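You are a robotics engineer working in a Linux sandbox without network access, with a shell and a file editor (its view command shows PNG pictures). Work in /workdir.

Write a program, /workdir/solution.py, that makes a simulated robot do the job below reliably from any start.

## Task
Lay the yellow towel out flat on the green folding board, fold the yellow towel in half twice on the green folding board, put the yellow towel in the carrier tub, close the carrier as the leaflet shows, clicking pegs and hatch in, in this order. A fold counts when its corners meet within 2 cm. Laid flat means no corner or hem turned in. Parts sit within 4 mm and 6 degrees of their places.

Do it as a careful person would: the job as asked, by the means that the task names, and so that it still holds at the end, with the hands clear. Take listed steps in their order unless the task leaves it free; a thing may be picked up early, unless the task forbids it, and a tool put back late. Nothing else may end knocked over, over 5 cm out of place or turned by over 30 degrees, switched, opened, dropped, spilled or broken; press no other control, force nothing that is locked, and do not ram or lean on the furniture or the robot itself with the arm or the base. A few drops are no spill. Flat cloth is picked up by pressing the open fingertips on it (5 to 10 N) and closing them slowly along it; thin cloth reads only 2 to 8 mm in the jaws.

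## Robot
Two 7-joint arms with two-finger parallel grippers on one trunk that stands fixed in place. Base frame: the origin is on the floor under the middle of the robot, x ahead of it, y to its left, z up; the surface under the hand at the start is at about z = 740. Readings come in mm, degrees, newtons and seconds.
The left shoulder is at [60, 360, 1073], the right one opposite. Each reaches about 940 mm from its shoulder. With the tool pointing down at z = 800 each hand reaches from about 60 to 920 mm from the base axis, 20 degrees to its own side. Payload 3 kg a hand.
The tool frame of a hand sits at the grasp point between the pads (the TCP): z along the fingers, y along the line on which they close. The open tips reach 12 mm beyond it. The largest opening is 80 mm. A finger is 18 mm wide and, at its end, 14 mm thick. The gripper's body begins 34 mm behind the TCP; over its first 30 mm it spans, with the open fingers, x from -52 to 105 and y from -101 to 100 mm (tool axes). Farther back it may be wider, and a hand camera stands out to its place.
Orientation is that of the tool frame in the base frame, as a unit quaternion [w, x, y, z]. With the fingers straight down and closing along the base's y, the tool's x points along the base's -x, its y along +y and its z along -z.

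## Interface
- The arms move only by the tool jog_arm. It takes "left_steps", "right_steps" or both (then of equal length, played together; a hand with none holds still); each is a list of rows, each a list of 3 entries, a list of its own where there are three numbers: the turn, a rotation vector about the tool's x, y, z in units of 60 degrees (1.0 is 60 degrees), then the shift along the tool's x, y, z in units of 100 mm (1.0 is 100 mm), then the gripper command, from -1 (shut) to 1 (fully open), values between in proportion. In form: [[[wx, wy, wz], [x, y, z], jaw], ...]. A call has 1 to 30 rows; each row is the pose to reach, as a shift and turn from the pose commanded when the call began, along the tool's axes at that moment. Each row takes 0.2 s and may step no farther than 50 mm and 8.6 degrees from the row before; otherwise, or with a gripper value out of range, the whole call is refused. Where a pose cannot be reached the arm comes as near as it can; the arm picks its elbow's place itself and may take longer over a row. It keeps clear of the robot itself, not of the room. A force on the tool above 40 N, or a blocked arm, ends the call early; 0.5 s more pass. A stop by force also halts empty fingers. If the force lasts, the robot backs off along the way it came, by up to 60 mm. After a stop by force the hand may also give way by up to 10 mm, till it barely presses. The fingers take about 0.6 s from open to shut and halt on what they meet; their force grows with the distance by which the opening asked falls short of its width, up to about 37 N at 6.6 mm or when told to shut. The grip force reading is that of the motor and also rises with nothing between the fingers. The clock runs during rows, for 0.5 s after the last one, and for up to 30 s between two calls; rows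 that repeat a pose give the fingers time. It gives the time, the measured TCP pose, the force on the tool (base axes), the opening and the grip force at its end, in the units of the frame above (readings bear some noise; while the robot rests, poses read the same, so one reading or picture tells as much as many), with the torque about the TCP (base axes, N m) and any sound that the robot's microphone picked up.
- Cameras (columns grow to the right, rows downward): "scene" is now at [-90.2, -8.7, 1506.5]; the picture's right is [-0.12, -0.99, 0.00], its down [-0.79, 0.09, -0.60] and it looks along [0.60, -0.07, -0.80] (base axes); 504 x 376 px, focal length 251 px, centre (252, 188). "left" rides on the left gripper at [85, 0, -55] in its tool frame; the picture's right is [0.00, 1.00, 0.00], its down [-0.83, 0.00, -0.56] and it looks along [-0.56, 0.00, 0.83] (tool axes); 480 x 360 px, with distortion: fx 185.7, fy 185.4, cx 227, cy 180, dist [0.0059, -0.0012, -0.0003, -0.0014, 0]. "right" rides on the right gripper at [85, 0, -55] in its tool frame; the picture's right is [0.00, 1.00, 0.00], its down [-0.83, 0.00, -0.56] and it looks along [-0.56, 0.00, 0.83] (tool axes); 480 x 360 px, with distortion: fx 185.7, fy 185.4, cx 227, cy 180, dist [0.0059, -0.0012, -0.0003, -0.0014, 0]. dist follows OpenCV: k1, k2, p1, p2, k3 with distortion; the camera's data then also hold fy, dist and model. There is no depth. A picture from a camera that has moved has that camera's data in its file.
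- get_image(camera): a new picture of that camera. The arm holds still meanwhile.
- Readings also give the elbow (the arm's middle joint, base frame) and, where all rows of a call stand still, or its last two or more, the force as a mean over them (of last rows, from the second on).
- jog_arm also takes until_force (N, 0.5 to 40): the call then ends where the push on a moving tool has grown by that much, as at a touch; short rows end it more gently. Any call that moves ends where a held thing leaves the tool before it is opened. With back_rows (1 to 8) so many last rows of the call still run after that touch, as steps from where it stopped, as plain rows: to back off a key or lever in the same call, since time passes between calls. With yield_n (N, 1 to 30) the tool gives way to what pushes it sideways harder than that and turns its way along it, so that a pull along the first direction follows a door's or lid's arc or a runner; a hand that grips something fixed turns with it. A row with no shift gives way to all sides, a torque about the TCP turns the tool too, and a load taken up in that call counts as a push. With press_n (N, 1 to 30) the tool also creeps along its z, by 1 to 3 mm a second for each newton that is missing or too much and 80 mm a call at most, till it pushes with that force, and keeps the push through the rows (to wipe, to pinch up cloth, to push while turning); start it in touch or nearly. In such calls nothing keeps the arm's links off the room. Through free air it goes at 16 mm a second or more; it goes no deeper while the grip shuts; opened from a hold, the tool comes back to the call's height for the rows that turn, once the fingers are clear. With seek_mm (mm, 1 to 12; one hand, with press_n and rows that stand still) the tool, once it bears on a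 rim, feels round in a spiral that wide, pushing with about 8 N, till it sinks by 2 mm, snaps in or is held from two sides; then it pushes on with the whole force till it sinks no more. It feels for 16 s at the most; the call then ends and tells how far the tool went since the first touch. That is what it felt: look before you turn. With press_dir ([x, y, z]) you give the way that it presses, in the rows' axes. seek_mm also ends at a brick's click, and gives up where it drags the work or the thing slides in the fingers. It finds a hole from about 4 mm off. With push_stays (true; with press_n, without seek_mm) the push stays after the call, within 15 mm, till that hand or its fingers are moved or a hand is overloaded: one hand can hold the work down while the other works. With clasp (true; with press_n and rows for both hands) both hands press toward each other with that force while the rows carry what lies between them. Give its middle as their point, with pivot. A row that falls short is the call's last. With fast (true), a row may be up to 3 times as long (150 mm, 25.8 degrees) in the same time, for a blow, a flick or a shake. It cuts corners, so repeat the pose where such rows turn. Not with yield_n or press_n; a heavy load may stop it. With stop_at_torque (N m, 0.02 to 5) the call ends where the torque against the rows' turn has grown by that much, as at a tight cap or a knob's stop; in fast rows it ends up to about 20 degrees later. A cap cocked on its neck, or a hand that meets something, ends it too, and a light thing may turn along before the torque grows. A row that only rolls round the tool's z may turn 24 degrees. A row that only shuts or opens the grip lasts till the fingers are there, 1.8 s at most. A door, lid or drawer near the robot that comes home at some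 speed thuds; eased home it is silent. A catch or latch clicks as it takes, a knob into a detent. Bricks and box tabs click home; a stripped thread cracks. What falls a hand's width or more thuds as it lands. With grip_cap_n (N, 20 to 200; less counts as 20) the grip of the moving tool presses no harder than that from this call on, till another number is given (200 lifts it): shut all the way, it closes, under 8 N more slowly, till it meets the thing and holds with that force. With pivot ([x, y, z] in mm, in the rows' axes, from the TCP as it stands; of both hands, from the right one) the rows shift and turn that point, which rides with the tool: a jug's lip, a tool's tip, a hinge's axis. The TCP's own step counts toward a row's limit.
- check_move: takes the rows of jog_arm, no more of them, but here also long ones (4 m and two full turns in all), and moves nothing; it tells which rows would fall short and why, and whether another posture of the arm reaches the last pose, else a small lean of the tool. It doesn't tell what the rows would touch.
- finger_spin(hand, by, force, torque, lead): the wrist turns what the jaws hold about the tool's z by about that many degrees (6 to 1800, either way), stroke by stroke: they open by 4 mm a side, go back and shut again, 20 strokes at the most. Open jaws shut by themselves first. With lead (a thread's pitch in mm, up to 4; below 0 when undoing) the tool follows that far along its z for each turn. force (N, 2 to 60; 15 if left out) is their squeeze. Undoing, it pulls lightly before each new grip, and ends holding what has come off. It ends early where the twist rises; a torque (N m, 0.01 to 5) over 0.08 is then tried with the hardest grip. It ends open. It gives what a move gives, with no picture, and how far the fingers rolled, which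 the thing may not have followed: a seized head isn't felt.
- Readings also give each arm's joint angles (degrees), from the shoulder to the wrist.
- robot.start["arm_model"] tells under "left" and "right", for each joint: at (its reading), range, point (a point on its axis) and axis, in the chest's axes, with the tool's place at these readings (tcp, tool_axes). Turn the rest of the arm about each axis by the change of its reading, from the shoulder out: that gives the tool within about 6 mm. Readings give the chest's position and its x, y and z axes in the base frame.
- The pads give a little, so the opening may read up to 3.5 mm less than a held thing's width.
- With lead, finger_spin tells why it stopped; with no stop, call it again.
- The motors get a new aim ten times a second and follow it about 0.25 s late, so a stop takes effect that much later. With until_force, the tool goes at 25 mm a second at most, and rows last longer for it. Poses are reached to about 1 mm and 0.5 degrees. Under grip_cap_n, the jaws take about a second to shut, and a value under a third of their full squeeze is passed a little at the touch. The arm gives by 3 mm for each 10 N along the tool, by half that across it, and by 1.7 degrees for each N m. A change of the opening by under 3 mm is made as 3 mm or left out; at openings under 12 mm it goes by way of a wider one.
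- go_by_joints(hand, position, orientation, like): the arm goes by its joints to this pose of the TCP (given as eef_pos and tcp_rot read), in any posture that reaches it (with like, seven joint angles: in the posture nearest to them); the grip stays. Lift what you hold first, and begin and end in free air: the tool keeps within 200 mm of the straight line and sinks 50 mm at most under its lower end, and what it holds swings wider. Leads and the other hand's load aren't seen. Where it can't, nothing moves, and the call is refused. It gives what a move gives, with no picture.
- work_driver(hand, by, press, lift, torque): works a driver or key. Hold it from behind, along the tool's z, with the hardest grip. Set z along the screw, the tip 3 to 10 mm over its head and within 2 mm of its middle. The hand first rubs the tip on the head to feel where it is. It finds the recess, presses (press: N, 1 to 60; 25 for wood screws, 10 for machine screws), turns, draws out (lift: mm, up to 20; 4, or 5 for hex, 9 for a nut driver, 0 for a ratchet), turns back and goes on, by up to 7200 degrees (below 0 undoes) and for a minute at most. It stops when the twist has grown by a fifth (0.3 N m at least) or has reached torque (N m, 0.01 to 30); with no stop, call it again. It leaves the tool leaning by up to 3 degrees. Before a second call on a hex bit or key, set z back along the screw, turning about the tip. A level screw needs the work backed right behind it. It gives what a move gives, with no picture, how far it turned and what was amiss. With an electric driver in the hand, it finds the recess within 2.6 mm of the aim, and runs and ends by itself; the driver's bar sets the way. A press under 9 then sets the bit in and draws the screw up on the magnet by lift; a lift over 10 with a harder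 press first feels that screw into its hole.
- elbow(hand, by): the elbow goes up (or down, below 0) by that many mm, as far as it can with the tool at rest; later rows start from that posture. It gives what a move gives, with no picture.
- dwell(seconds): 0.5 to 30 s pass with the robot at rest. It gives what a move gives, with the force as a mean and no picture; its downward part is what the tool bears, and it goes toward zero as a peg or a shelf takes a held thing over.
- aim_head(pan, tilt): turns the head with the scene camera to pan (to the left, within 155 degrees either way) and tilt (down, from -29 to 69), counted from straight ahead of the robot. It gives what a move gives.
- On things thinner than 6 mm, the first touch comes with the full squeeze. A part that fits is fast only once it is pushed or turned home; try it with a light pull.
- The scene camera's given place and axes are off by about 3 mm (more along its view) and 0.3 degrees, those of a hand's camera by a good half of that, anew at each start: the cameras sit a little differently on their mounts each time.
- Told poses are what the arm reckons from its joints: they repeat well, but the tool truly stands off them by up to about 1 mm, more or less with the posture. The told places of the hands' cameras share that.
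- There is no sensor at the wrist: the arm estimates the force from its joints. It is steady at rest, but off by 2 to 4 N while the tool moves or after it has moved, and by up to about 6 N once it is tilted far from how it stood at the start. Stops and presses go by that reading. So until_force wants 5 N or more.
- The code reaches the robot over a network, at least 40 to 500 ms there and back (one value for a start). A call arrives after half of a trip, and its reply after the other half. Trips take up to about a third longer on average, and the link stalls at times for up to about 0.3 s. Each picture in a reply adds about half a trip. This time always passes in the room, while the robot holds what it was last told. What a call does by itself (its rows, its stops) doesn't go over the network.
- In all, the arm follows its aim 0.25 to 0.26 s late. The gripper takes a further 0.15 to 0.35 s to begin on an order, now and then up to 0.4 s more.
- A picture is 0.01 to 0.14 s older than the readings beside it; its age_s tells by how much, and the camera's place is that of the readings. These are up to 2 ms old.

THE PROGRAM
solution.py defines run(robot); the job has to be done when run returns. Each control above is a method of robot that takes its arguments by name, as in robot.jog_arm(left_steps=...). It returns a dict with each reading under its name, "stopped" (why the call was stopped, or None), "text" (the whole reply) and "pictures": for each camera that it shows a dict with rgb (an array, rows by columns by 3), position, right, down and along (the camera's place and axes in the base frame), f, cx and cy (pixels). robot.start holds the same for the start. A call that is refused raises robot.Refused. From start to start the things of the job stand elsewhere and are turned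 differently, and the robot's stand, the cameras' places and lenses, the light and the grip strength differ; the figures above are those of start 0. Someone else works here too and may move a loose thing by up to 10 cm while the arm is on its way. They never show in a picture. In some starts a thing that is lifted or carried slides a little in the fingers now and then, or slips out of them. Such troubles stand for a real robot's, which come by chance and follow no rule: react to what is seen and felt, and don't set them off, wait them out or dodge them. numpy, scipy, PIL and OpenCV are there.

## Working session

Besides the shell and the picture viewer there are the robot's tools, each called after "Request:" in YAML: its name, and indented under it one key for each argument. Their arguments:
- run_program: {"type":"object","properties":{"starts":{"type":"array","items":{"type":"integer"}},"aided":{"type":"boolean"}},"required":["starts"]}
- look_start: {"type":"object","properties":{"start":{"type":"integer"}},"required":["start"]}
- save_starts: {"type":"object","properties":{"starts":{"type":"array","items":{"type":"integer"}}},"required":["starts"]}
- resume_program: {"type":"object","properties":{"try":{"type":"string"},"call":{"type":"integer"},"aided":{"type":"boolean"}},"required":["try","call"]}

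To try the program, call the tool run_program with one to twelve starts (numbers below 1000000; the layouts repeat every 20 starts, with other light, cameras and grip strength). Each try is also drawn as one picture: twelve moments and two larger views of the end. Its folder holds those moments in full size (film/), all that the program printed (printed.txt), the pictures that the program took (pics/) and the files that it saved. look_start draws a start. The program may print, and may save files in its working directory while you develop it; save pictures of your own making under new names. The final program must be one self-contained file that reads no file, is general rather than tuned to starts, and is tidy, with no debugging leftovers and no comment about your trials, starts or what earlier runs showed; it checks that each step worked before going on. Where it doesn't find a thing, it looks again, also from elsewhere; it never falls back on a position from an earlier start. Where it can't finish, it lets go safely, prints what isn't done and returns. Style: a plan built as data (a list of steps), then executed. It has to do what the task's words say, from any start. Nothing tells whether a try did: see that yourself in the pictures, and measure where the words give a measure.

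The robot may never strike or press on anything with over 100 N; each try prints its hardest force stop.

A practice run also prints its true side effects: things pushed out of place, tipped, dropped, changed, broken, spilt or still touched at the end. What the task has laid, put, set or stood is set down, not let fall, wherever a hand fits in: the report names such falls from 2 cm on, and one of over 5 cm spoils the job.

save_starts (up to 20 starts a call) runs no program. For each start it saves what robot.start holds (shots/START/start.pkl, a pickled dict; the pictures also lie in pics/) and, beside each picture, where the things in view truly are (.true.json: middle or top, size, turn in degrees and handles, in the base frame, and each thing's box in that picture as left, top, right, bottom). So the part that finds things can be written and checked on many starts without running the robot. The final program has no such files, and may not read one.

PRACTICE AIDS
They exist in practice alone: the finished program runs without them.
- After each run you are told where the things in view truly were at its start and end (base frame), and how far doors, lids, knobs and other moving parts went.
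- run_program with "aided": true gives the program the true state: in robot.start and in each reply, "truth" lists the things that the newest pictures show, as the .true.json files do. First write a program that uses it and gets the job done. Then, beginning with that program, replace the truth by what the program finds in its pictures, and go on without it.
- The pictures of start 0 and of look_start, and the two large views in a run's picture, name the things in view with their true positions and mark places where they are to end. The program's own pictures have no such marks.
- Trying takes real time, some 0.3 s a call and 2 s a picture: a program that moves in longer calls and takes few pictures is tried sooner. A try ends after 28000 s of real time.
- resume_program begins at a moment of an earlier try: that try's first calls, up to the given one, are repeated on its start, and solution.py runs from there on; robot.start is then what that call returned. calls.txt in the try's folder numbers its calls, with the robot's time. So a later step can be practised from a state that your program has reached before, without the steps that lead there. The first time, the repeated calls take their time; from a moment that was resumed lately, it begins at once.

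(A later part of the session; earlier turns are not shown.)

Request:
run_program:
  starts: [298,299,300,301,302,303,304,305,307,308,309,310]

```text
start 298: the program ran to its end; ended at 805 s after 367 calls; force stops 0; side effects: none; picture: runs/080_start298/film.png
truly, at the start (base frame, mm): yellow towel middle [490.0, 47.0, 764.0], its own corners [[628.0, -83.0, 759.0], [608.0, 221.0, 759.0], [449.0, 79.0, 764.0], [371.0, -89.0, 759.0]], 77% lying open; green folding board top [478.0, 46.0, 756.0], turned 91.0 degrees; carrier tub top [498.0, 378.0, 744.0], turned -90.0 degrees; carrier cover middle [498.0, -287.0, 795.0], turned -90.0 degrees; drinking bottle middle [687.0, 54.0, 757.0], turned -3.0 degrees; cover peg middle [669.0, 173.0, 750.0], turned -178.0 degrees; cover peg middle [743.0, 284.0, 750.0], turned -67.0 degrees; feeding hatch middle [721.0, -207.0, 776.0], turned 56.0 degrees; carrier tub middle [498.0, 378.0, 771.0], turned -90.0 degrees; bottle block middle [739.0, -180.0, 757.0], turned -124.0 degrees; peg block middle [685.0, 263.0, 751.0], turned -90.0 degrees; green folding board middle [478.0, 46.0, 748.0], turned -89.0 degrees; leaflet middle [874.0, 134.0, 873.0], turned -89.0 degrees
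truly, at the end (base frame, mm): yellow towel middle [494.0, 378.0, 760.0], its own corners [[549.0, 464.0, 761.0], [551.0, 451.0, 747.0], [556.0, 458.0, 751.0], [563.0, 459.0, 756.0]], 25% lying open; green folding board top [478.0, 46.0, 756.0], turned 91.0 degrees; carrier cover middle [499.0, 379.0, 848.0], turned -90.0 degrees; drinking bottle middle [584.0, 378.0, 882.0], turned -54.0 degrees; feeding hatch middle [419.0, 380.0, 873.0], turned 110.0 degrees
The job is done.

start 299: the program ran to its end; ended at 754 s after 359 calls; force stops 0; side effects: none; picture: runs/080_start299/film.png
truly, at the start (base frame, mm): yellow towel middle [544.0, -45.0, 764.0], its own corners [[680.0, -178.0, 759.0], [665.0, 126.0, 759.0], [504.0, -13.0, 764.0], [422.0, -179.0, 759.0]], 77% lying open; green folding board top [529.0, -61.0, 756.0], turned 90.0 degrees; carrier tub top [548.0, 278.0, 744.0], turned -90.0 degrees; carrier cover middle [536.0, -394.0, 795.0], turned -92.0 degrees; drinking bottle middle [792.0, -394.0, 757.0], turned -50.0 degrees; cover peg middle [743.0, 63.0, 750.0], turned 177.0 degrees; cover peg middle [721.0, -102.0, 750.0], turned -34.0 degrees; feeding hatch middle [735.0, -300.0, 776.0], turned 90.0 degrees; carrier tub middle [548.0, 278.0, 771.0], turned -90.0 degrees; peg block middle [735.0, 163.0, 751.0], turned -90.0 degrees; green folding board middle [529.0, -61.0, 748.0], turned -90.0 degrees; bottle block middle [735.0, -267.0, 757.0], turned -90.0 degrees; leaflet middle [906.0, -53.0, 873.0], turned -96.0 degrees
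truly, at the end (base frame, mm): yellow towel middle [544.0, 275.0, 760.0], its own corners [[612.0, 345.0, 767.0], [604.0, 350.0, 747.0], [616.0, 353.0, 751.0], [617.0, 347.0, 757.0]], 24% lying open; green folding board top [529.0, -61.0, 756.0], turned 90.0 degrees; carrier cover middle [547.0, 280.0, 848.0], turned -90.0 degrees; drinking bottle middle [632.0, 280.0, 882.0], turned 180.0 degrees; cover peg middle [402.0, 279.0, 802.0], turned -168.0 degrees; feeding hatch middle [467.0, 280.0, 873.0], turned 144.0 degrees
The job is done.

start 300: the program ran to its end; ended at 769 s after 380 calls; force stops 0; side effects: none; picture: runs/080_start300/film.png
truly, at the start (base frame, mm): yellow towel middle [444.0, 5.0, 764.0], its own corners [[580.0, -128.0, 759.0], [565.0, 176.0, 759.0], [404.0, 37.0, 764.0], [322.0, -129.0, 759.0]], 77% lying open; green folding board top [422.0, -27.0, 756.0], turned 90.0 degrees; carrier tub top [448.0, 328.0, 744.0], turned -90.0 degrees; carrier cover middle [465.0, -421.0, 795.0], turned 179.0 degrees; drinking bottle middle [643.0, 28.0, 757.0], turned 43.0 degrees; cover peg middle [653.0, 325.0, 750.0], turned 34.0 degrees; cover peg middle [649.0, 112.0, 750.0], turned 96.0 degrees; feeding hatch middle [657.0, -285.0, 776.0], turned 102.0 degrees; bottle block middle [650.0, -253.0, 757.0], turned -78.0 degrees; peg block middle [635.0, 213.0, 751.0], turned -90.0 degrees; carrier tub middle [448.0, 328.0, 771.0], turned -90.0 degrees; green folding board middle [422.0, -27.0, 748.0], turned -90.0 degrees; leaflet middle [813.0, 35.0, 873.0], turned -90.0 degrees
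truly, at the end (base frame, mm): yellow towel middle [446.0, 322.0, 761.0], its own corners [[511.0, 399.0, 768.0], [510.0, 399.0, 747.0], [522.0, 399.0, 752.0], [516.0, 399.0, 758.0]], 24% lying open; green folding board top [422.0, -27.0, 756.0], turned 90.0 degrees; carrier cover middle [449.0, 329.0, 848.0], turned -90.0 degrees; drinking bottle middle [534.0, 328.0, 882.0], turned -61.0 degrees; cover peg middle [303.0, 328.0, 802.0], turned -14.0 degrees; feeding hatch middle [369.0, 328.0, 873.0], turned 174.0 degrees
truly, parts that move: door lever turns from 0 (shut) to 40 (open) degrees: -0 at the start, -0 to -0 on the way, -0 at the end
Could not click the near peg in: the peg near is not in the jaws as it should be.
The job is done.

start 301: the program ran to its end; ended at 847 s after 373 calls; force stops 0; side effects: none; picture: runs/080_start301/film.png
truly, at the start (base frame, mm): yellow towel middle [541.0, -67.0, 764.0], its own corners [[672.0, -204.0, 759.0], [666.0, 101.0, 759.0], [501.0, -34.0, 764.0], [415.0, -198.0, 759.0]], 77% lying open; green folding board top [533.0, -49.0, 756.0], turned 90.0 degrees; carrier tub top [548.0, 278.0, 744.0], turned -90.0 degrees; carrier cover middle [489.0, -441.0, 795.0], turned -1.0 degrees; drinking bottle middle [801.0, -411.0, 757.0], turned 103.0 degrees; cover peg middle [838.0, 141.0, 750.0], turned 162.0 degrees; cover peg middle [725.0, -133.0, 750.0], turned 121.0 degrees; feeding hatch middle [745.0, -279.0, 776.0], turned 97.0 degrees; carrier tub middle [548.0, 278.0, 771.0], turned -90.0 degrees; peg block middle [735.0, 163.0, 751.0], turned -90.0 degrees; green folding board middle [533.0, -49.0, 748.0], turned -90.0 degrees; bottle block middle [741.0, -246.0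, 757.0], turned -83.0 degrees
truly, at the end (base frame, mm): yellow towel middle [547.0, 271.0, 761.0], its own corners [[611.0, 345.0, 767.0], [604.0, 350.0, 747.0], [616.0, 352.0, 751.0], [617.0, 345.0, 757.0]], 24% lying open; green folding board top [533.0, -49.0, 756.0], turned 90.0 degrees; carrier cover middle [548.0, 280.0, 848.0], turned -90.0 degrees; drinking bottle middle [893.0, -409.0, 757.0], turned -110.0 degrees; cover peg middle [402.0, 279.0, 802.0], turned 169.0 degrees; feeding hatch middle [468.0, 280.0, 873.0], turned 151.0 degrees
Could not stand the bottle in the cover: the bottle has moved.
Could not stand the bottle in the cover: there is no way to take the bottle to its place.
Could not stand the bottle in the cover: there is no way to take the bottle to its place.
Could not stand the bottle in the cover: there is no way to take the bottle to its place.
Not done: stand the bottle in the cover; take the hands away.

start 302: the program ran to its end; ended at 849 s after 410 calls; force stops 0; side effects: none; picture: runs/080_start302/film.png
truly, at the start (base frame, mm): yellow towel middle [579.0, 70.0, 764.0], its own corners [[714.0, -65.0, 759.0], [702.0, 240.0, 759.0], [539.0, 103.0, 764.0], [456.0, -63.0, 759.0]], 78% lying open; green folding board top [588.0, 98.0, 756.0], turned 90.0 degrees; carrier tub top [598.0, 428.0, 744.0], turned -90.0 degrees; carrier cover middle [598.0, -237.0, 795.0], turned -90.0 degrees; drinking bottle middle [780.0, 149.0, 757.0], turned 172.0 degrees; cover peg middle [837.0, 356.0, 750.0], turned -93.0 degrees; cover peg middle [814.0, 235.0, 750.0], turned -111.0 degrees; feeding hatch middle [791.0, -150.0, 776.0], turned 93.0 degrees; carrier tub middle [598.0, 428.0, 771.0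], turned -90.0 degrees; green folding board middle [588.0, 98.0, 748.0], turned -90.0 degrees; peg block middle [785.0, 313.0, 751.0], turned -90.0 degrees
truly, at the end (base frame, mm): yellow towel middle [601.0, 421.0, 763.0], its own corners [[664.0, 494.0, 764.0], [656.0, 497.0, 747.0], [666.0, 499.0, 751.0], [670.0, 495.0, 756.0]], 23% lying open; green folding board top [588.0, 98.0, 756.0], turned 90.0 degrees; carrier cover middle [602.0, 428.0, 848.0], turned -90.0 degrees; drinking bottle middle [687.0, 428.0, 882.0], turned 165.0 degrees; feeding hatch middle [522.0, 428.0, 873.0], turned 147.0 degrees
The job is done.

start 303: the program ran to its end; ended at 875 s after 401 calls; force stops 0; side effects: none; picture: runs/080_start303/film.png
truly, at the start (base frame, mm): yellow towel middle [494.0, -95.0, 764.0], its own corners [[630.0, -228.0, 758.0], [615.0, 76.0, 759.0], [454.0, -63.0, 764.0], [372.0, -229.0, 759.0]], 77% lying open; green folding board top [470.0, -97.0, 756.0], turned 89.0 degrees; carrier tub top [498.0, 228.0, 744.0], turned -90.0 degrees; carrier cover middle [474.0, -508.0, 795.0], turned -167.0 degrees; drinking bottle middle [687.0, -255.0, 790.0], turned -97.0 degrees; cover peg middle [694.0, 270.0, 750.0], turned 6.0 degrees; cover peg middle [772.0, 200.0, 750.0], turned 0.0 degrees; feeding hatch middle [679.0, -325.0, 776.0], turned 83.0 degrees; carrier tub middle [498.0, 228.0, 771.0], turned -90.0 degrees; peg block middle [685.0, 113.0, 751.0], turned -90.0 degrees; bottle block middle [683.0, -293.0, 757.0], turned -97.0 degrees; green folding board middle [470.0, -97.0, 748.0], turned -91.0 degrees; leaflet middle [847.0, -102.0, 873.0], turned -87.0 degrees
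truly, at the end (base frame, mm): yellow towel middle [490.0, 228.0, 762.0], its own corners [[555.0, 303.0, 763.0], [544.0, 303.0, 747.0], [557.0, 304.0, 751.0], [559.0, 304.0, 757.0]], 23% lying open; green folding board top [470.0, -97.0, 756.0], turned 89.0 degrees; carrier cover middle [489.0, 230.0, 848.0], turned -92.0 degrees; drinking bottle middle [574.0, 227.0, 882.0], turned -52.0 degrees; cover peg middle [344.0, 235.0, 802.0], turned -171.0 degrees; feeding hatch middle [409.0, 232.0, 873.0], turned 164.0 degrees
truly, parts that move: door lever turns from 0 (shut) to 40 (open) degrees: -0 at the start, -0 to -0 on the way, -0 at the end
Could not click the far peg in: the peg far is not in the jaws as it should be.
Could not click the hatch in: the right hand was stopped in row 6 (right hand): the force on the tool changed by as much as was asked; the commanded pose now lies on the row's line, as far along as the tool got.
Could not click the hatch in: the hatch does not go in.
The job is done.

start 304: the program ran to its end; ended at 759 s after 360 calls; force stops 0; side effects: none; picture: runs/080_start304/film.png
truly, at the start (base frame, mm): yellow towel middle [529.0, -53.0, 764.0], its own corners [[666.0, -185.0, 759.0], [649.0, 119.0, 759.0], [489.0, -21.0, 764.0], [408.0, -188.0, 759.0]], 78% lying open; green folding board top [525.0, -53.0, 756.0], turned 92.0 degrees; carrier tub top [548.0, 278.0, 744.0], turned -90.0 degrees; carrier cover middle [505.0, -449.0, 795.0], turned 102.0 degrees; drinking bottle middle [767.0, -143.0, 757.0], turned 58.0 degrees; cover peg middle [756.0, 49.0, 750.0], turned 151.0 degrees; cover peg middle [740.0, -12.0, 750.0], turned -149.0 degrees; feeding hatch middle [751.0, -320.0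, 776.0], turned 94.0 degrees; carrier tub middle [548.0, 278.0, 771.0], turned -90.0 degrees; peg block middle [735.0, 163.0, 751.0], turned -90.0 degrees; green folding board middle [525.0, -53.0, 748.0], turned -88.0 degrees; bottle block middle [748.0, -287.0, 757.0], turned -86.0 degrees
truly, at the end (base frame, mm): yellow towel middle [544.0, 275.0, 760.0], its own corners [[605.0, 352.0, 763.0], [606.0, 351.0, 747.0], [616.0, 351.0, 752.0], [608.0, 353.0, 757.0]], 25% lying open; green folding board top [526.0, -53.0, 756.0], turned 92.0 degrees; carrier cover middle [549.0, 278.0, 848.0], turned -90.0 degrees; drinking bottle middle [634.0, 278.0, 882.0], turned -129.0 degrees; cover peg middle [402.0, 278.0, 802.0], turned 169.0 degrees; feeding hatch middle [469.0, 278.0, 873.0], turned 144.0 degrees
truly, parts that move: door lever turns from 0 (shut) to 40 (open) degrees: -0 at the start, -0 to -0 on the way, -0 at the end
The job is done.

start 305: the program ran to its end; ended at 964 s after 433 calls; force stops 0; side effects: none; picture: runs/080_start305/film.png
truly, at the start (base frame, mm): yellow towel middle [594.0, 105.0, 764.0], its own corners [[730.0, -28.0, 759.0], [715.0, 276.0, 759.0], [554.0, 137.0, 764.0], [472.0, -29.0, 759.0]], 77% lying open; green folding board top [588.0, 98.0, 756.0], turned 90.0 degrees; carrier tub top [598.0, 428.0, 744.0], turned -90.0 degrees; carrier cover middle [614.0, -295.0, 795.0], turned 4.0 degrees; drinking bottle middle [777.0, 82.0, 757.0], turned -166.0 degrees; cover peg middle [819.0, 424.0, 750.0], turned -57.0 degrees; cover peg middle [803.0, -2.0, 750.0], turned -20.0 degrees; feeding hatch middle [790.0, -156.0, 776.0], turned 92.0 degrees; carrier tub middle [598.0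, 428.0, 771.0], turned -90.0 degrees; green folding board middle [588.0, 98.0, 748.0], turned -90.0 degrees; peg block middle [785.0, 313.0, 751.0], turned -90.0 degrees; bottle block middle [789.0, -123.0, 757.0], turned -88.0 degrees
truly, at the end (base frame, mm): yellow towel middle [594.0, 422.0, 761.0], its own corners [[661.0, 496.0, 762.0], [653.0, 493.0, 747.0], [668.0, 494.0, 751.0], [663.0, 497.0, 756.0]], 25% lying open; green folding board top [588.0, 98.0, 756.0], turned 90.0 degrees; carrier cover middle [599.0, 425.0, 848.0], turned -90.0 degrees; drinking bottle middle [684.0, 425.0, 882.0], turned -173.0 degrees; feeding hatch middle [519.0, 425.0, 873.0], turned 152.0 degrees
Could not set the cover on the tub: the cover has moved.
The job is done.

start 307: the program ran to its end; ended at 973 s after 406 calls; force stops 0; side effects: none; picture: runs/080_start307/film.png
truly, at the start (base frame, mm): yellow towel middle [544.0, 105.0, 764.0], its own corners [[680.0, -28.0, 759.0], [665.0, 276.0, 759.0], [504.0, 137.0, 764.0], [422.0, -29.0, 759.0]], 77% lying open; green folding board top [526.0, 98.0, 756.0], turned 89.0 degrees; carrier tub top [548.0, 428.0, 744.0], turned -90.0 degrees; carrier cover middle [616.0, -346.0, 795.0], turned -83.0 degrees; drinking bottle middle [783.0, 76.0, 757.0], turned -34.0 degrees; cover peg middle [781.0, 199.0, 750.0], turned -135.0 degrees; cover peg middle [772.0, 419.0, 750.0], turned 138.0 degrees; feeding hatch middle [764.0, -99.0, 776.0], turned 103.0 degrees; carrier tub middle [548.0, 428.0, 771.0], turned -90.0 degrees; green folding board middle [526.0, 98.0, 748.0], turned -91.0 degrees; peg block middle [735.0, 313.0, 751.0], turned -90.0 degrees; bottle block middle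 [757.0, -67.0, 757.0], turned -77.0 degrees
truly, at the end (base frame, mm): yellow towel middle [544.0, 425.0, 761.0], its own corners [[608.0, 503.0, 762.0], [604.0, 499.0, 747.0], [619.0, 498.0, 751.0], [614.0, 503.0, 756.0]], 24% lying open; green folding board top [526.0, 98.0, 756.0], turned 89.0 degrees; carrier cover middle [550.0, 429.0, 848.0], turned -90.0 degrees; drinking bottle middle [635.0, 429.0, 882.0], turned 96.0 degrees; feeding hatch middle [470.0, 429.0, 873.0], turned 67.0 degrees
truly, parts that move: door lever turns from 0 (shut) to 40 (open) degrees: -0 at the start, -0 to -0 on the way, -0 at the end
The job is done.

start 308: the program ran to its end; ended at 763 s after 371 calls; force stops 1, the hardest at 40 N; side effects: none; picture: runs/080_start308/film.png
truly, at the start (base frame, mm): yellow towel middle [435.0, 110.0, 764.0], its own corners [[575.0, -18.0, 759.0], [550.0, 286.0, 759.0], [394.0, 141.0, 764.0], [317.0, -28.0, 759.0]], 77% lying open; green folding board top [438.0, 98.0, 756.0], turned 90.0 degrees; carrier tub top [448.0, 428.0, 744.0], turned -90.0 degrees; carrier cover middle [437.0, -243.0, 795.0], turned -91.0 degrees; drinking bottle middle [635.0, -87.0, 790.0], turned -90.0 degrees; cover peg middle [702.0, 370.0, 750.0], turned -170.0 degrees; cover peg middle [649.0, 187.0, 750.0], turned -170.0 degrees; feeding hatch middle [635.0, -158.0, 776.0], turned 90.0 degrees; carrier tub middle [448.0, 428.0, 771.0], turned -90.0 degrees; leaflet middle [802.0, 29.0, 873.0], turned -95.0 degrees; bottle block middle [635.0, -125.0, 757.0], turned -90.0 degrees; peg block middle [635.0, 313.0, 751.0], turned -90.0 degrees; green folding board middle [438.0, 98.0, 748.0], turned -90.0 degrees
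truly, at the end (base frame, mm): yellow towel middle [447.0, 427.0, 762.0], its own corners [[516.0, 498.0, 768.0], [511.0, 499.0, 747.0], [517.0, 505.0, 751.0], [518.0, 497.0, 759.0]], 23% lying open; green folding board top [438.0, 98.0, 756.0], turned 90.0 degrees; carrier cover middle [450.0, 428.0, 848.0], turned -90.0 degrees; drinking bottle middle [635.0, -87.0, 790.0], turned -90.0 degrees; cover peg middle [304.0, 428.0, 802.0], turned -169.0 degrees; cover peg middle [708.0, 219.0, 750.0], turned -27.0 degrees; feeding hatch middle [635.0, -158.0, 776.0], turned 90.0 degrees
truly, parts that move: door lever turns from 0 (shut) to 40 (open) degrees: -0 at the start, -0 to -0 on the way, -0 at the end
Could not make room for the second fold: the left hand was stopped in row 6 (left hand): the held thing left the tool; the commanded pose is now the measured one.
Could not click the far peg in: the peg far has moved.
Could not click the far peg in: the left hand was stopped in row 6 (left hand): the force on the tool changed by as much as was asked; the commanded pose now lies on the row's line, as far along as the tool got.
Could not click the far peg in: the left hand was stopped in row 6 (left hand): the force on the tool changed by as much as was asked; the commanded pose now lies on the row's line, as far along as the tool got.
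Could not click the far peg in: the left hand was stopped in row 6 (left hand): the force on the tool changed by as much as was asked; the commanded pose now lies on the row's line, as far along as the tool got.
Not done: click the far peg in; click the hatch in; stand the bottle in the cover; take the hands away.

start 309: the program ran to its end; ended at 720 s after 338 calls; force stops 0; side effects: none; picture: runs/080_start309/film.png
truly, at the start (base frame, mm): yellow towel middle [433.0, -56.0, 764.0], its own corners [[570.0, -188.0, 759.0], [553.0, 117.0, 759.0], [393.0, -24.0, 764.0], [312.0, -191.0, 759.0]], 77% lying open; green folding board top [434.0, -47.0, 756.0], turned 89.0 degrees; carrier tub top [448.0, 278.0, 744.0], turned -90.0 degrees; carrier cover middle [445.0, -463.0, 795.0], turned -88.0 degrees; drinking bottle middle [634.0, -127.0, 757.0], turned 137.0 degrees; cover peg middle [639.0, -17.0, 750.0], turned 143.0 degrees; cover peg middle [668.0, 57.0, 750.0], turned -6.0 degrees; feeding hatch middle [638.0, -294.0, 776.0], turned 92.0 degrees; bottle block middle [637.0, -261.0, 757.0], turned -88.0 degrees; peg block middle [635.0, 163.0, 751.0], turned -90.0 degrees; green folding board middle [434.0, -47.0, 748.0], turned -91.0 degrees; carrier tub middle [448.0, 278.0, 771.0], turned -90.0 degrees; leaflet middle [819.0, -79.0, 873.0], turned -90.0 degrees
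truly, at the end (base frame, mm): yellow towel middle [446.0, 272.0, 761.0], its own corners [[507.0, 351.0, 763.0], [506.0, 348.0, 747.0], [518.0, 348.0, 751.0], [512.0, 350.0, 756.0]], 24% lying open; green folding board top [434.0, -47.0, 756.0], turned 89.0 degrees; carrier cover middle [449.0, 277.0, 848.0], turned -90.0 degrees; drinking bottle middle [534.0, 277.0, 882.0], turned -73.0 degrees; cover peg middle [302.0, 278.0, 802.0], turned -171.0 degrees; feeding hatch middle [369.0, 278.0, 873.0], turned 154.0 degrees
truly, parts that move: door lever turns from 0 (shut) to 40 (open) degrees: -0 at the start, -0 to -0 on the way, -0 at the end
The job is done.

start 310: the program ran to its end; ended at 796 s after 357 calls; force stops 0; side effects: none; picture: runs/080_start310/film.png
truly, at the start (base frame, mm): yellow towel middle [485.0, -55.0, 764.0], its own corners [[613.0, -196.0, 759.0], [615.0, 109.0, 759.0], [446.0, -21.0, 764.0], [355.0, -182.0, 759.0]], 76% lying open; green folding board top [481.0, -53.0, 756.0], turned 91.0 degrees; carrier tub top [498.0, 278.0, 744.0], turned -90.0 degrees; carrier cover middle [503.0, -449.0, 795.0], turned -174.0 degrees; drinking bottle middle [690.0, -158.0, 757.0], turned 116.0 degrees; cover peg middle [694.0, -33.0, 750.0], turned -150.0 degrees; cover peg middle [767.0, 146.0, 750.0], turned 22.0 degrees; feeding hatch middle [700.0, -315.0, 776.0], turned 87.0 degrees; carrier tub middle [498.0, 278.0, 771.0], turned -90.0 degrees; bottle block middle [702.0, -282.0, 757.0], turned -93.0 degrees; green folding board middle [481.0, -53.0, 748.0], turned -89.0 degrees; peg block middle [685.0, 163.0, 751.0], turned -90.0 degrees; leaflet middle [866.0, -140.0, 873.0], turned -94.0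 degrees
truly, at the end (base frame, mm): yellow towel middle [496.0, 273.0, 759.0], its own corners [[564.0, 347.0, 765.0], [559.0, 350.0, 747.0], [569.0, 351.0, 752.0], [569.0, 348.0, 758.0]], 25% lying open; green folding board top [481.0, -53.0, 756.0], turned 91.0 degrees; carrier cover middle [499.0, 279.0, 848.0], turned -90.0 degrees; drinking bottle middle [584.0, 279.0, 882.0], turned -172.0 degrees; cover peg middle [352.0, 279.0, 802.0], turned 172.0 degrees; feeding hatch middle [419.0, 279.0, 873.0], turned 153.0 degrees
truly, parts that move: door lever turns from 0 (shut) to 40 (open) degrees: -0 at the start, -0 to -0 on the way, -0 at the end
The job is done.
```

```bash
cd /workdir; cp solution.py final_v3.py; cat dev/rp.py | head -40; cat dev/pv.py | head -20; ls runs/080_start308/pics | grep png | tail -32 | tr '\n' ' '; echo; ls runs/080_start301/pics | grep png | tail -22 | tr '\n' ' '; echo; ls runs/080_start303/pics | grep png | tail -32 | tr '\n' ' '; tail -3 runs/080_start308/calls.txt
```

```text
import sys, glob, json, pickle; sys.path.insert(0,'/workdir/dev')
import numpy as np, cv2, k
from k import *
class FakeRobot:
    def __init__(s): s.start=pickle.load(open('/workdir/shots/0/start.pkl','rb'))
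    def get_image(s,camera): return {'pictures':{camera:s.cur}}
a=np.radians(CAMERA_LEAN)
M=np.array([[0,1,0],[-np.cos(a),0,-np.sin(a)],[-np.sin(a),0,np.cos(a)]])
def replay(run, lo=0, hi=9999, first=6):
    R=FakeRobot(); H=Hands(R); E=Eyes(R,H); H.reading=dict(H.reading)
    for i,f in enumerate(sorted(glob.glob(f'/workdir/runs/{run}/pics/*.png'))[3:]):
        n,cam=f.split('/')[-1][:-4].split('_'); n=int(n)
        if not (lo<=n<=hi or i<first): continue
        raw=json.load(open(f[:-4]+'.json')); raw['rgb']=cv2.imread(f)[...,::-1]; R.cur=raw
        if cam!='scene':
            Rm=Rotation.from_matrix(np.array([raw['right'],raw['down'],raw['along']]).T@M)
            x,y,z,w=Rm.as_quat(); H.reading[cam+'_tcp_rot']=[w,x,y,z]; H.reading[cam+'_eef_pos']=raw['position']-Rm.as_matrix()@CAMERA_AT; H.reading[cam+'_opening']=80
        yield n,cam,E.take(cam),E
def show(p): return None if p is None else (np.round(p[:3,3],1).tolist(), round(heading(p[:,0]),1), 'up', np.round(np.degrees(p[:2,2]),1).tolist())
if __name__=='__main__':
    for n,cam,pic,E in replay(sys.argv[1],int(sys.argv[2]),int(sys.argv[3])):
        for name in sys.argv[4:]:
            ok=E.find(pic,name); print(n,cam,name,ok,round(k.LASTSCORE[0],2),show(E.things.get(name)))
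import sys, glob, cv2, numpy as np
cols, scale = int(sys.argv[1]), float(sys.argv[2]); ims = []
for a in sys.argv[3:]:
    run, ns = a.split(':')
    for n in ns.split(','):
        f = glob.glob(f'/workdir/runs/{run}/pics/{int(n):03d}_*.png')[0]
        im = cv2.resize(cv2.resize(cv2.imread(f), (480, 360)), None, fx=scale, fy=scale, interpolation=cv2.INTER_AREA if scale < 1 else cv2.INTER_CUBIC)
        cv2.putText(im, f.split('/')[-1][:-4], (4, 16), 0, 0.5, (0, 0, 255), 1); ims.append(im)
while len(ims) % cols: ims.append(ims[0] * 0)
cv2.imwrite('/workdir/v/a.png', np.vstack([np.hstack(ims[i:i + cols]) for i in range(0, len(ims), cols)]))
193_left.png 216_left.png 229_left.png 248_left.png 250_left.png 253_left.png 266_scene.png 277_left.png 283_right.png 286_left.png 288_left.png 303_left.png 305_left.png 308_left.png 313_left.png 326_left.png 330_left.png 342_left.png 353_left.png 356_left.png 360_left.png 364_left.png 369_left.png 373_left.png 376_left.png 380_left.png 389_left.png 392_left.png 396_left.png 404_left.png 407_left.png 412_left.png 
289_right.png 299_left.png 302_left.png 306_left.png 321_left.png 325_left.png 334_left.png 343_left.png 349_right.png 353_right.png 363_right.png 376_left.png 381_right.png 385_right.png 389_right.png 394_right.png 399_left.png 403_right.png 408_left.png 413_right.png 418_left.png 422_right.png 
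221_right.png 227_left.png 231_left.png 246_left.png 252_right.png 262_right.png 270_right.png 277_left.png 281_left.png 293_left.png 296_left.png 300_left.png 305_left.png 318_left.png 322_left.png 331_left.png 340_left.png 344_right.png 348_right.png 357_left.png 362_right.png 366_right.png 376_right.png 393_left.png 398_right.png 403_right.png 412_right.png 423_right.png 427_right.png 431_right.png 440_right.png 451_left.png 368 759.0 s jog_arm
369 761.1 s go_by_joints
370 763.2 s go_by_joints
```

```bash
cd /workdir/dev; cat p7_parts.py
```

```text
# ---------------------------------------------------------------- handling the rigid parts

Grip = collections.namedtuple('Grip', 'pose width opening fits price')
Reach = collections.namedtuple('Reach', 'cost pose angles')
Move = collections.namedtuple('Move', 'cost hand grip take put origin goal')
NOWHERE = Reach(np.inf, None, None)

# Each part's place: what it goes into, its pose there, how deep it sinks in, and from what height on it has entered.
HOMES = {
    'cover': ('tub', frame([0, 0, SEAT]), 9.0, 4.5),
    'peg near': ('cover', frame([-146, 0, 17]), 18.0, 14.5),
    'peg far': ('cover', frame([146, 0, 17]), 18.0, 14.5),
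    'hatch': ('cover', frame([-80, 0, PLATE + 12.7]), 6.8, 3.3),
    'bottle': ('cover', frame([85, 0, PLATE + 32]), 11.0, 4.0),
}
CLICKING = ('peg', 'hatch')
REGRIP = 1.5


def grips(kind):
    """The ways to hold a part, as the tool in the part's frame; those for tight spots have a price."""
    if kind == 'cover':
        return [Grip(frame([0, 0, 102], tool(yaw, lean)), 14, 40, True, 0)
                for yaw in (-90, 90) for lean in (0, -15, 15, -30, 30)]
    leans = {'peg': (3, 6, 12, 20, 60, 75, 90, 105, 120, 135), 'hatch': (0, 15, 30),
             'bottle': (0, 20, 40, 55, 65, 75, 90, 105, 120)}[kind]
    width, ways = 2 * RADII[kind], []
    for lean in sorted({sign * lean for lean in leans for sign in (-1, 1)}):
        cosine, sine = abs(np.cos(np.radians(lean))), abs(np.sin(np.radians(lean)))
        end_on = abs(lean) <= 30
        along = 15 if kind == 'bottle' else (TIP * cosine + 9 * sine - 5.5) * end_on
        rise = max(TIP * sine + 9 * cosine + 1.5 - RADII[kind], 5 * (kind == 'peg' and end_on)) * (kind != 'hatch')
        shifts = (0, -15, -34) if kind == 'bottle' and abs(lean) > 50 else (0,)
        for shift, more in itertools.product(shifts, (0,) if end_on else (0, 3, 6.5)):
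            if rise + more < 7:
                pose = frame([-np.sign(lean) * (rise + more), 0, along + shift], tool(0, lean))
                ways += [Grip(pose, width, width + slack, kind != 'peg' or end_on, more / 6 - shift / 100 + price)
                         for slack, price in ((20, 0), (9, 0.5))]
    for side in (-90, 90):
        if kind == 'bottle':
            ways.append(Grip(frame([17, 0, -5.5], turn(X, side) @ tool(0, -90)), 75, OPEN, False, 3))
        if kind == 'peg':
            for skew, middle, width, price in ((0, -9, 35, 0.3), (20, -8, 35, 1), (-20, -8, 35, 1),
                                               (70, 0, 23, 1), (-70, 0, 23, 1)):
                rotation = turn(X, side + skew) @ tool(0, -90)
                ways += [Grip(frame([rise, 0, middle], rotation), width, width + slack, False, price + more)
                         for rise in (3.5, 6) for slack, more in ((18, 0), (9, 0.5))]
    return ways


def head_grips(kind):
    """The ways to hold an overturned peg by its head, or an overturned hatch across its flange."""
    leans = [sign * lean for lean in range(100, 180, 15) for sign in (-1, 1)]
    if kind == 'hatch':
        return [Grip(frame([0, 0, -11.2], tool(0, lean)), 56, opening, False, 0)
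                for lean in leans for opening in (OPEN, 68)]
    return [Grip(frame([0, 0, 5.5 - np.abs(toward(lean)) @ [TIP, 9, 0]], tool(0, lean)), 20, opening, False, 0)
            for lean in leans for opening in (40, 29)]


def outline_balls(kind):
    """A thing as points all over its boxes."""
    return np.vstack([lattice(*(np.linspace(a, b, int((b - a) / 40) + 2) for a, b in zip(low, high)), [0])
                      for low, high in SHAPES[kind]])


def hover(pose, share=1.0):
    """Where the hand waits and looks before it takes something, or a share of the way there."""
    return shifted(pose, share * (65 * Z if pose[2, 2] < -0.85 else 28 * Z - 42 * pose[:3, 2]))


class Parts:
    """Taking, re-gripping and fitting the cover, the pegs, the hatch and the bottle."""

    def __init__(self, hands, eyes):
        self.hands, self.eyes, self.things = hands, eyes, hands.things
        self.held = None
        self.fitted = {}
        self.missed = collections.defaultdict(list)

    def rests(self, name):
        """Free places where a part can be set down to be gripped anew."""
        kind, board, cover = kind_of(name), self.things['board'], self.things['cover']
        if kind == 'cover':
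            places = [board @ level(0, y, 16, yaw) for y in (40, -20) for yaw in range(0, 360, 45)]
        elif kind == 'hatch':
            places = [board @ frame([x, y, 16 + 19.5]) for x, y in ((0, 40), (0, -60))]
        else:
            places = [board @ lying(0, 20, 16 + RADII[kind], yaw) for yaw in range(0, 360, 30)]
        if kind == 'peg':
            places += [cover @ lying(x, side * 79, PLATE + 10, -90 * side)
                       for x in (-37.5, 37.5, 100) for side in (-1, 1)]
        return self.vacant(name, places, ('board', 'cover'))

    def vacant(self, name, places, floors):
        room = clearance(posed(outline_balls(kind_of(name)), places), self.hands.obstacles([name, *floors])[1:])
        return [place for place, free in zip(places, room) if free > 15]

    def reaches(self, name, places, ways):
        """The best way to each grip at each place, by hand, place and grip. The part lies at the first place."""
        hands, best = self.hands, collections.defaultdict(lambda: NOWHERE)
        groups = collections.defaultdict(list)
        spins = np.array([level(0, 0, 0, spin) for spin in ([0] if name == 'cover' else range(0, 360, 9))])
        for (where, place), (how, grip) in itertools.product(enumerate(places), enumerate(ways)):
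            poses = place @ spins[::1 if abs(place[2, 2]) < 0.9 else 2] @ grip.pose
            usable = (np.abs(poses[:, 2, 1]) < (0.32 if where == 0 else 0.17)) & (poses[:, 2, 2] < 0.02)
            groups[grip.opening] += [(where, how, pose) for pose in poses[usable]]
        for opening, group in filter(lambda item: item[1], groups.items()):
            wheres, hows, poses = (np.array(column) for column in zip(*group))
            balls = posed(hand_balls(opening, 2), poses)
            free = clearance(balls, hands.obstacles([name])) > 0.5
            if not free.any():
                continue
            wheres, hows, poses, balls = wheres[free], hows[free], poses[free], balls[free]
            risk = 1.0 * (clearance(balls, hands.obstacles([name], 3.5)) < 0.5)
            for missed in self.missed[name]:
                risk += 2 * (np.abs((poses[:, :3, 1:3] * missed[:3, 1:3]).sum(1)).min(1) > 0.93)
            prices = 0.3 * (1 + poses[:, 2, 2]) + 2 * np.abs(poses[:, 2, 1]) + risk * (wheres == 0)
            shares = [0.7 if np.allclose(place, self.eyes.home(name)) else 1.0 for place in places]
            courses = [[hover(pose, shares[where]), hover(pose, 0.35), pose] for where, pose in zip(wheres, poses)]
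            for hand in HANDS:
                costs, angles = hands.rate(hand, courses, opening, [name])
                for where, how, pose, cost, posture in zip(wheres, hows, poses, costs + prices, angles):
                    if cost < best[hand, where, how].cost:
                        best[hand, where, how] = Reach(cost, pose, posture)
        return best

    def moves(self, name, places):
        """A function that gives the best move of a part between two of the places, by their numbers."""
        ways = (head_grips if tilt_of(places[0]) > OVERTURNED else grips)(kind_of(name))
        takes = self.reaches(name, places[:1], ways)
        costs = [min(takes[hand, 0, how].cost for hand in HANDS) + grip.price for how, grip in enumerate(ways)]
        ways = [grip for how, grip in enumerate(ways) if not grip.price or how in np.argsort(costs)[:8]]
        best = self.reaches(name, places, ways)

        def move(start, end, home=False):
            options = [Move(best[hand, start, how].cost + best[hand, end, how].cost + grip.price, hand, grip,
                            best[hand, start, how], best[hand, end, how], places[start], None if home else places[end])
                       for hand in HANDS for how, grip in enumerate(ways) if grip.fits or not home]
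            return min(options, key=lambda option: option.cost)
        return move

    def plan(self, name):
        """The next move of a part: straight home if one grip serves both ends, else to a rest on the way."""
        places = [self.things[name], self.eyes.home(name), *self.rests(name)]
        move, rests = self.moves(name, places), range(2, len(places))
        onward = {rest: move(rest, 1, True).cost + REGRIP for rest in rests}
        onward = {rest: min(onward[rest], *(move(rest, other).cost + REGRIP + onward[other] for other in rests))
                  for rest in rests}
        direct = move(0, 1, True)
        hides_home = name == 'cover' and places[0][2, 3] > BOARD_TOP + 10
        chains = [] if hides_home else [(direct.cost, direct)]
        chains += [(move(0, rest).cost + onward[rest], move(0, rest)) for rest in rests]
        cost, first = min(chains, key=lambda chain: chain[0], default=(np.inf, direct))
        log('PLAN', name, 'direct', direct.cost, 'best', cost, first.hand, first.goal[:3, 3] if first.goal is not None else 'home', *([] if not np.isfinite(cost) else ['take z', (first.take.pose[:3, 2] * 10).round().astype(int), first.take.cost, 'put z', (first.put.pose[:3, 2] * 10).round().astype(int), first.put.cost, 'w', first.grip.width, first.grip.opening]))
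        if not np.isfinite(cost):
            raise Trouble(f'there is no way to take the {name} to its place')
        return first

    def transfer(self, name, places):
        """Lift a thing and set it down at the best of some places."""
        move = self.moves(name, [self.things[name], *places])
        best = min((move(0, end + 1) for end in range(len(places))), key=lambda option: option.cost, default=NOWHERE)
        log('TRANSFER', name, best.cost, *([best.hand, best.goal[:3, 3], tilt_of(best.goal), best.take.pose[:3, 2] * 10, best.put.pose[:3, 2] * 10] if np.isfinite(best.cost) else []))
        if not np.isfinite(best.cost):
            raise Trouble(f'there is no room to move the {name}')
        self.take(name, best)
        self.set_down(best.put, best.goal)
        self.missed[name].clear()

    def put_aside(self, name, away):
        places = [shifted(self.things[name], far * away + aside * np.cross(Z, away))
                  for far, aside in lattice((45, 70), (0, -30, 30))]
        self.transfer(name, self.vacant(name, places, ()))

    def tip_over(self, name):
        """Set an overturned part down on the board, tilted so far back that it sinks onto its side or its foot."""
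        tilts = {'peg': (105, 120), 'hatch': (50, 70)}[kind_of(name)]
        places = [self.things['board'] @ level(0, 20, 16, yaw) @ touching(kind_of(name), tilt)
                  for yaw, tilt in lattice(range(0, 360, 45), tilts)]
        self.transfer(name, self.vacant(name, places, ['board']))
        self.things[name] = frame(at_height(places[0][:3, 3], BOARD_TOP)) @ stances(kind_of(name), 'board')[0]

    def check_hold(self):
        name, move = self.held
        if not move.grip.width - 5 < self.hands.opening(move.hand) < move.grip.width + 3:
            raise Trouble(f'the {name} is not in the jaws as it should be')

    def sight(self, name, move):
        """Wait above a part and look at it; gives the tool pose that takes it, or None if it is not seen there."""
        before, planned = self.things[name], move.take.pose
        self.hands.travel(move.hand, hover(planned), move.take.angles, OPEN)
        picture = self.eyes.take(move.hand)
        if not self.eyes.find(picture, name):
            return None
        now, sight = self.things[name], unit(before[:3, 3] - picture.position)
        goal, shift = now @ np.linalg.inv(before) @ planned, (now - before)[:3, 3]
        if sight[2] > -0.4:
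            across = unit(np.cross(sight, Z))
            goal = shifted(planned, across * (across @ shift))
        elif name != 'cover' and now[2, 2] * before[2, 2] > 0.7:
            goal = shifted(planned, shift)
        log('CORR', name, goal[:3, 3] - planned[:3, 3], angle_between(goal, planned), LASTSCORE[0] * 100)
        return goal if np.linalg.norm((goal - planned)[:3, 3]) < 14 and angle_between(goal, planned) < 14 else None

    def take(self, name, move):
        """Grip and lift a part. If it is not seen from above its grip, a look from elsewhere must show it unmoved."""
        hands, hand, before = self.hands, move.hand, self.things[name]
        goal = self.sight(name, move)
        if goal is None:
            self.things[name] = before
            now, goal = self.eyes.look(name, [hand]), move.take.pose
            log('AGAIN', name, (now - before)[:3, 3])
            if np.linalg.norm((now - before)[:3, 3]) > 4 or now[:, 2] @ before[:, 2] < 0.98 or name == 'cover':
                raise Trouble(f'the {name} has moved')
            hands.travel(hand, hover(goal), move.take.angles)
        self.missed[name].append(goal)
        hands.move(hand, hover(goal), hold=2, opening=move.grip.opening)
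        hands.move(hand, hover(goal, 0.4), step=15, until_force=12)
        hands.move(hand, goal, step=5, until_force=10)
        hands.jaws([hand], *np.arange(move.grip.opening - 3.5, move.grip.width - 4, -3.5), 0)
        self.held = name, move._replace(take=move.take._replace(pose=goal), origin=self.things[name])
        self.check_hold()
        hands.load[hand] = posed(outline_balls(kind_of(name)), [np.linalg.inv(move.grip.pose)])[0]
        del self.things[name]
        hands.move(hand, shifted(goal, 12 * Z), shifted(goal, 45 * Z), step=8)
        self.check_hold()

    def carry_to(self, reach, height):
        """Bring what is held to that height above a tool pose."""
        hand, above = self.held[1].hand, shifted(reach.pose, height * Z)
        self.hands.travel(hand, above, self.hands.arms[hand].refine(above[None], reach.angles[None])[0][0])

    def let_go(self):
        hands, (_, move) = self.hands, self.held
        pose = hands.pose(move.hand)
        hands.jaws([move.hand], min(hands.opening(move.hand) + 5, OPEN), move.grip.opening)
        self.held, hands.load[move.hand] = None, NO_LOAD
        hands.through({move.hand: [hover(pose, 0.35), hover(pose, 0.7)]}, step=12)

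    def set_down(self, reach, place):
        name, move = self.held
        self.carry_to(reach, 40)
        if self.hands.opening(move.hand) > 3:
            self.hands.through({move.hand: [shifted(reach.pose, -0.5 * Z)]}, step=3, until_force=7)
            self.things[name] = place
        self.let_go()

    def put_back(self):
        """Set what is still held down where it was taken; if the grip failed or lost it, just open."""
        if self.held:
            move = self.held[1]
            if len(self.hands.load[move.hand]) and self.hands.opening(move.hand) > 3:
                self.hands.through({move.hand: [shifted(self.hands.pose(move.hand), 40 * Z)]}, step=8)
                self.set_down(move.take, move.origin)
            else:
                self.let_go()

    def push(self, hand, force, rows, **options):
        """Press straight down; tells if the arm could do so."""
        down = (-Z @ self.hands.pose(hand)[:3, :3]).tolist()
        stopped = self.hands.jaws([hand], *[0] * rows, press_n=force, press_dir=down, **options)
        log('PUSH', force, options, self.hands.pose(hand)[:3, 3])
        return not stopped and 'out of reach' not in self.hands.reading['text']

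    def push_till_snap(self, hand, *forces):
        for force in forces:
            if 'snap' in self.hands.heard or not self.push(hand, force, 8):
                break

    def line_up(self, reach, height):
        """Bring a held part above its hole, and look past it at the cover; gives the reach that leads in."""
        hands, (name, move) = self.hands, self.held
        for _ in range(3):
            self.carry_to(reach, height)
            self.check_hold()
            before, picture = self.things['cover'], self.eyes.take(move.hand)
            picture.seen &= ~picture.cover_up(carry(picture.hand, hands.load[move.hand][:, :3]), 6)
            self.eyes.find(picture, 'cover')
            if self.things['cover'][2, 3] != before[2, 3] or angle_between(self.things['cover'], before) > 45:
                self.things['cover'] = before
                log('LINE', name, 'unseen', LASTSCORE[0] * 100)
            aimed, reach = reach, reach._replace(pose=self.things['cover'] @ np.linalg.inv(before) @ reach.pose)
            log('LINE', name, (reach.pose - aimed.pose)[:3, 3], angle_between(reach.pose, aimed.pose), LASTSCORE[0] * 100)
            if span(reach.pose[:3, 3], aimed.pose[:3, 3]) < 7:
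                return reach
        raise Trouble(f'the hole for the {name} cannot be made out')

    def sink(self, reach):
        """Lower what is held into its place, feeling for the way if it lands on the rim; tells if it has clicked."""
        hands, (name, move) = self.hands, self.held
        *_, depth, entered = HOMES[name]
        slack = 9 if name == 'bottle' else 3
        if name == 'cover':
            self.carry_to(reach, depth + 22)
        else:
            reach = self.line_up(reach, depth + 22 + 17 * (name == 'bottle'))
        self.check_hold()
        hands.forget('snap')

        def lack():
            return (hands.pose(move.hand) - reach.pose)[2, 3]

        way_in = [shifted(reach.pose, rise * Z) for rise in (depth + 14, -4 - slack)]
        hands.through({move.hand: way_in}, step=2, until_force=7)
        log('LACK', (hands.pose(move.hand) - reach.pose)[:3, 3], hands.force(move.hand), np.array(hands.reading[move.hand + '_wrist_torque']) * 100)
        if 1.5 < lack() < depth + 25:
            self.push_till_snap(move.hand, *((11, 17) if kind_of(name) in CLICKING else (9,)))
            log('LACK', (hands.pose(move.hand) - reach.pose)[:3, 3])
            if lack() > entered and 'snap' not in hands.heard:
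                self.push(move.hand, 12, 2, seek_mm=7)
                log('LACK seek', (hands.pose(move.hand) - reach.pose)[:3, 3])
        if not -2.5 - slack < lack() < entered and 'snap' not in hands.heard:
            raise Trouble(f'the {name} does not go in')
        if kind_of(name) in CLICKING:
            self.push_till_snap(move.hand, 17, 24)
            log('LACK', (hands.pose(move.hand) - reach.pose)[:3, 3])
            found = frame(at_height(hands.pose(move.hand)[:3, 3], reach.pose[2, 3]), reach.pose[:3, :3])
            self.things['cover'] = shifted(self.things['cover'], (found - reach.pose)[:3, 3])
            self.fitted[name] = move.hand, reach._replace(pose=np.linalg.inv(self.things['cover']) @ found)
        clicked = 'snap' in hands.heard and lack() < 4
        self.things[name] = self.eyes.home(name)
        self.let_go()
        return clicked

    def press_home(self, name):
        """Push on a part's top with the shut fingertips; tells how far it then stands proud."""
        hands, (hand, reach) = self.hands, self.fitted[name]
        pose = self.things['cover'] @ reach.pose
        if span(hands.pose(hand)[:3, 3], pose[:3, 3]) > 30:
            hands.travel(hand, hover(pose, 0.7), reach.angles)
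        top = self.eyes.home(name)[2, 3] + PROFILES[kind_of(name)][-1][0]
        pose = frame(at_height(pose[:3, 3], top + np.abs(pose[2, :3]) @ [9, 0, TIP]), pose[:3, :3])
        hands.move(hand, shifted(pose, 28 * Z), opening=0, hold=4)
        hands.forget('snap')
        hands.through({hand: [shifted(pose, -2 * Z)]}, step=3, until_force=7)
        self.push_till_snap(hand, 14, 22, 30)
        lack = (hands.pose(hand) - pose)[2, 3]
        log('PROUD', name, lack)
        hands.through({hand: [shifted(pose, 30 * Z)]}, step=12)
        return lack

    def check_place(self, name):
        """See that a part lies where it belongs; the carrier may have shifted a little under it."""
        home = self.eyes.home(name)
        pose = self.eyes.look(name)
        log('CHECK', name, (pose - home)[:3, 3], LASTSCORE[0] * 100, self.hands.heard)
        if name == 'cover':
            shift = (pose - home)[:3, 3]
            fine = np.linalg.norm(shift[:2]) < 15 and abs(shift[2]) < 4 and angle_between(pose, home) < 6
        else:
            if span(pose[:3, 3], home[:3, 3]) > 4:
                self.eyes.look('cover')
            fine = np.linalg.norm((pose - self.eyes.home(name))[:3, 3]) < 7 and pose[2, 2] > 0.99
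        if not fine:
            raise Trouble(f'the {name} is not in its place')

    def insert(self, name):
        """Bring a part into its place, by way of rests where it has to be gripped anew; tells if it has clicked."""
        if name != 'cover':
            self.eyes.look('cover')
        for _ in range(6):
            if tilt_of(self.eyes.look(name)) > OVERTURNED:
                self.tip_over(name)
                continue
            move = self.plan(name)
            if move.goal is None and name == 'cover':
                self.eyes.look('tub', [move.hand])
                move = self.plan(name)
            self.take(name, move)
            if move.goal is None:
                return self.sink(move.put)
            self.set_down(move.put, move.goal)
            self.missed[name].clear()
        raise Trouble(f'the {name} never came to lie so that it could be fitted')

    def place(self, name):
        self.insert(name)
        self.check_place(name)

    def click_in(self, name):
        """A part that has clicked is never pulled out again, only pressed; so are the others if one came loose."""
        hands, clicked = self.hands, name in self.fitted
        if clicked or not self.insert(name):
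            clicked |= 'snap' in hands.heard
            lack = self.press_home(name)
            if not clicked and 'snap' not in hands.heard:
                del self.fitted[name]
                raise Trouble(f'the {name} does not click in')
            if lack > 3.5:
                raise Trouble(f'the {name} stands proud')
        if 'pop' in hands.heard:
            hands.forget('pop')
            for other in self.fitted:
                if self.press_home(other) > 3.5:
                    raise Trouble(f'the {other} has come loose')
```

```bash
cd /workdir; python3 dev/pv.py 4 0.75 080_start308:353,356,360,364,369,373,376,380,389,392,396,412; python3 dev/rp.py 080_start308 340 420 "peg far" | cut -c1-150
```

```text
5 scene peg far True 0.46 ([715.0, 370.6, 750.0], np.float64(17.5), 'up', [-54.6, -17.3])
7 left peg far True 0.69 ([711.2, 371.8, 750.0], np.float64(-167.8), 'up', [56.0, 12.1])
11 right peg far True 0.61 ([654.0, 186.9, 750.0], np.float64(-166.1), 'up', [55.6, 13.7])
17 left peg far True 0.73 ([658.2, 189.1, 750.0], np.float64(-169.8), 'up', [56.4, 10.2])
41 left peg far True 0.75 ([658.3, 189.0, 750.0], np.float64(-171.0), 'up', [56.6, 9.0])
63 left peg far True 0.74 ([659.4, 190.0, 750.0], np.float64(-171.0), 'up', [56.6, 9.0])
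342 left peg far False 0.0 ([659.4, 190.0, 750.0], np.float64(-171.0), 'up', [56.6, 9.0])
353 left peg far False 0.0 ([659.4, 190.0, 750.0], np.float64(-171.0), 'up', [56.6, 9.0])
356 left peg far True 0.87 ([659.1, 188.9, 750.0], np.float64(-170.0), 'up', [56.4, 9.9])
360 left peg far True 0.8 ([689.4, 215.6, 750.0], np.float64(99.5), 'up', [9.4, -56.5])
364 left peg far True 0.88 ([712.6, 227.3, 750.0], np.float64(-116.9), 'up', [25.9, 51.1])
369 left peg far True 0.9 ([712.6, 227.8, 750.0], np.float64(-116.8), 'up', [25.9, 51.1])
373 left peg far False 0.28 ([712.6, 227.8, 750.0], np.float64(-116.8), 'up', [25.9, 51.1])
376 left peg far True 0.91 ([712.5, 228.0, 750.0], np.float64(-116.7), 'up', [25.8, 51.2])
380 left peg far True 0.89 ([712.7, 228.0, 750.0], np.float64(-115.5), 'up', [24.6, 51.7])
389 left peg far False 0.23 ([712.7, 228.0, 750.0], np.float64(-115.5), 'up', [24.6, 51.7])
392 left peg far True 0.91 ([712.4, 227.7, 750.0], np.float64(-116.9), 'up', [25.9, 51.1])
396 left peg far True 0.9 ([712.1, 228.4, 750.0], np.float64(-115.0), 'up', [24.2, 51.9])
404 left peg far False 0.24 ([712.1, 228.4, 750.0], np.float64(-115.0), 'up', [24.2, 51.9])
407 left peg far True 0.91 ([712.7, 227.9, 750.0], np.float64(-116.8), 'up', [25.8, 51.2])
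412 left peg far True 0.9 ([712.4, 228.2, 750.0], np.float64(-115.5), 'up', [24.7, 51.7])
```

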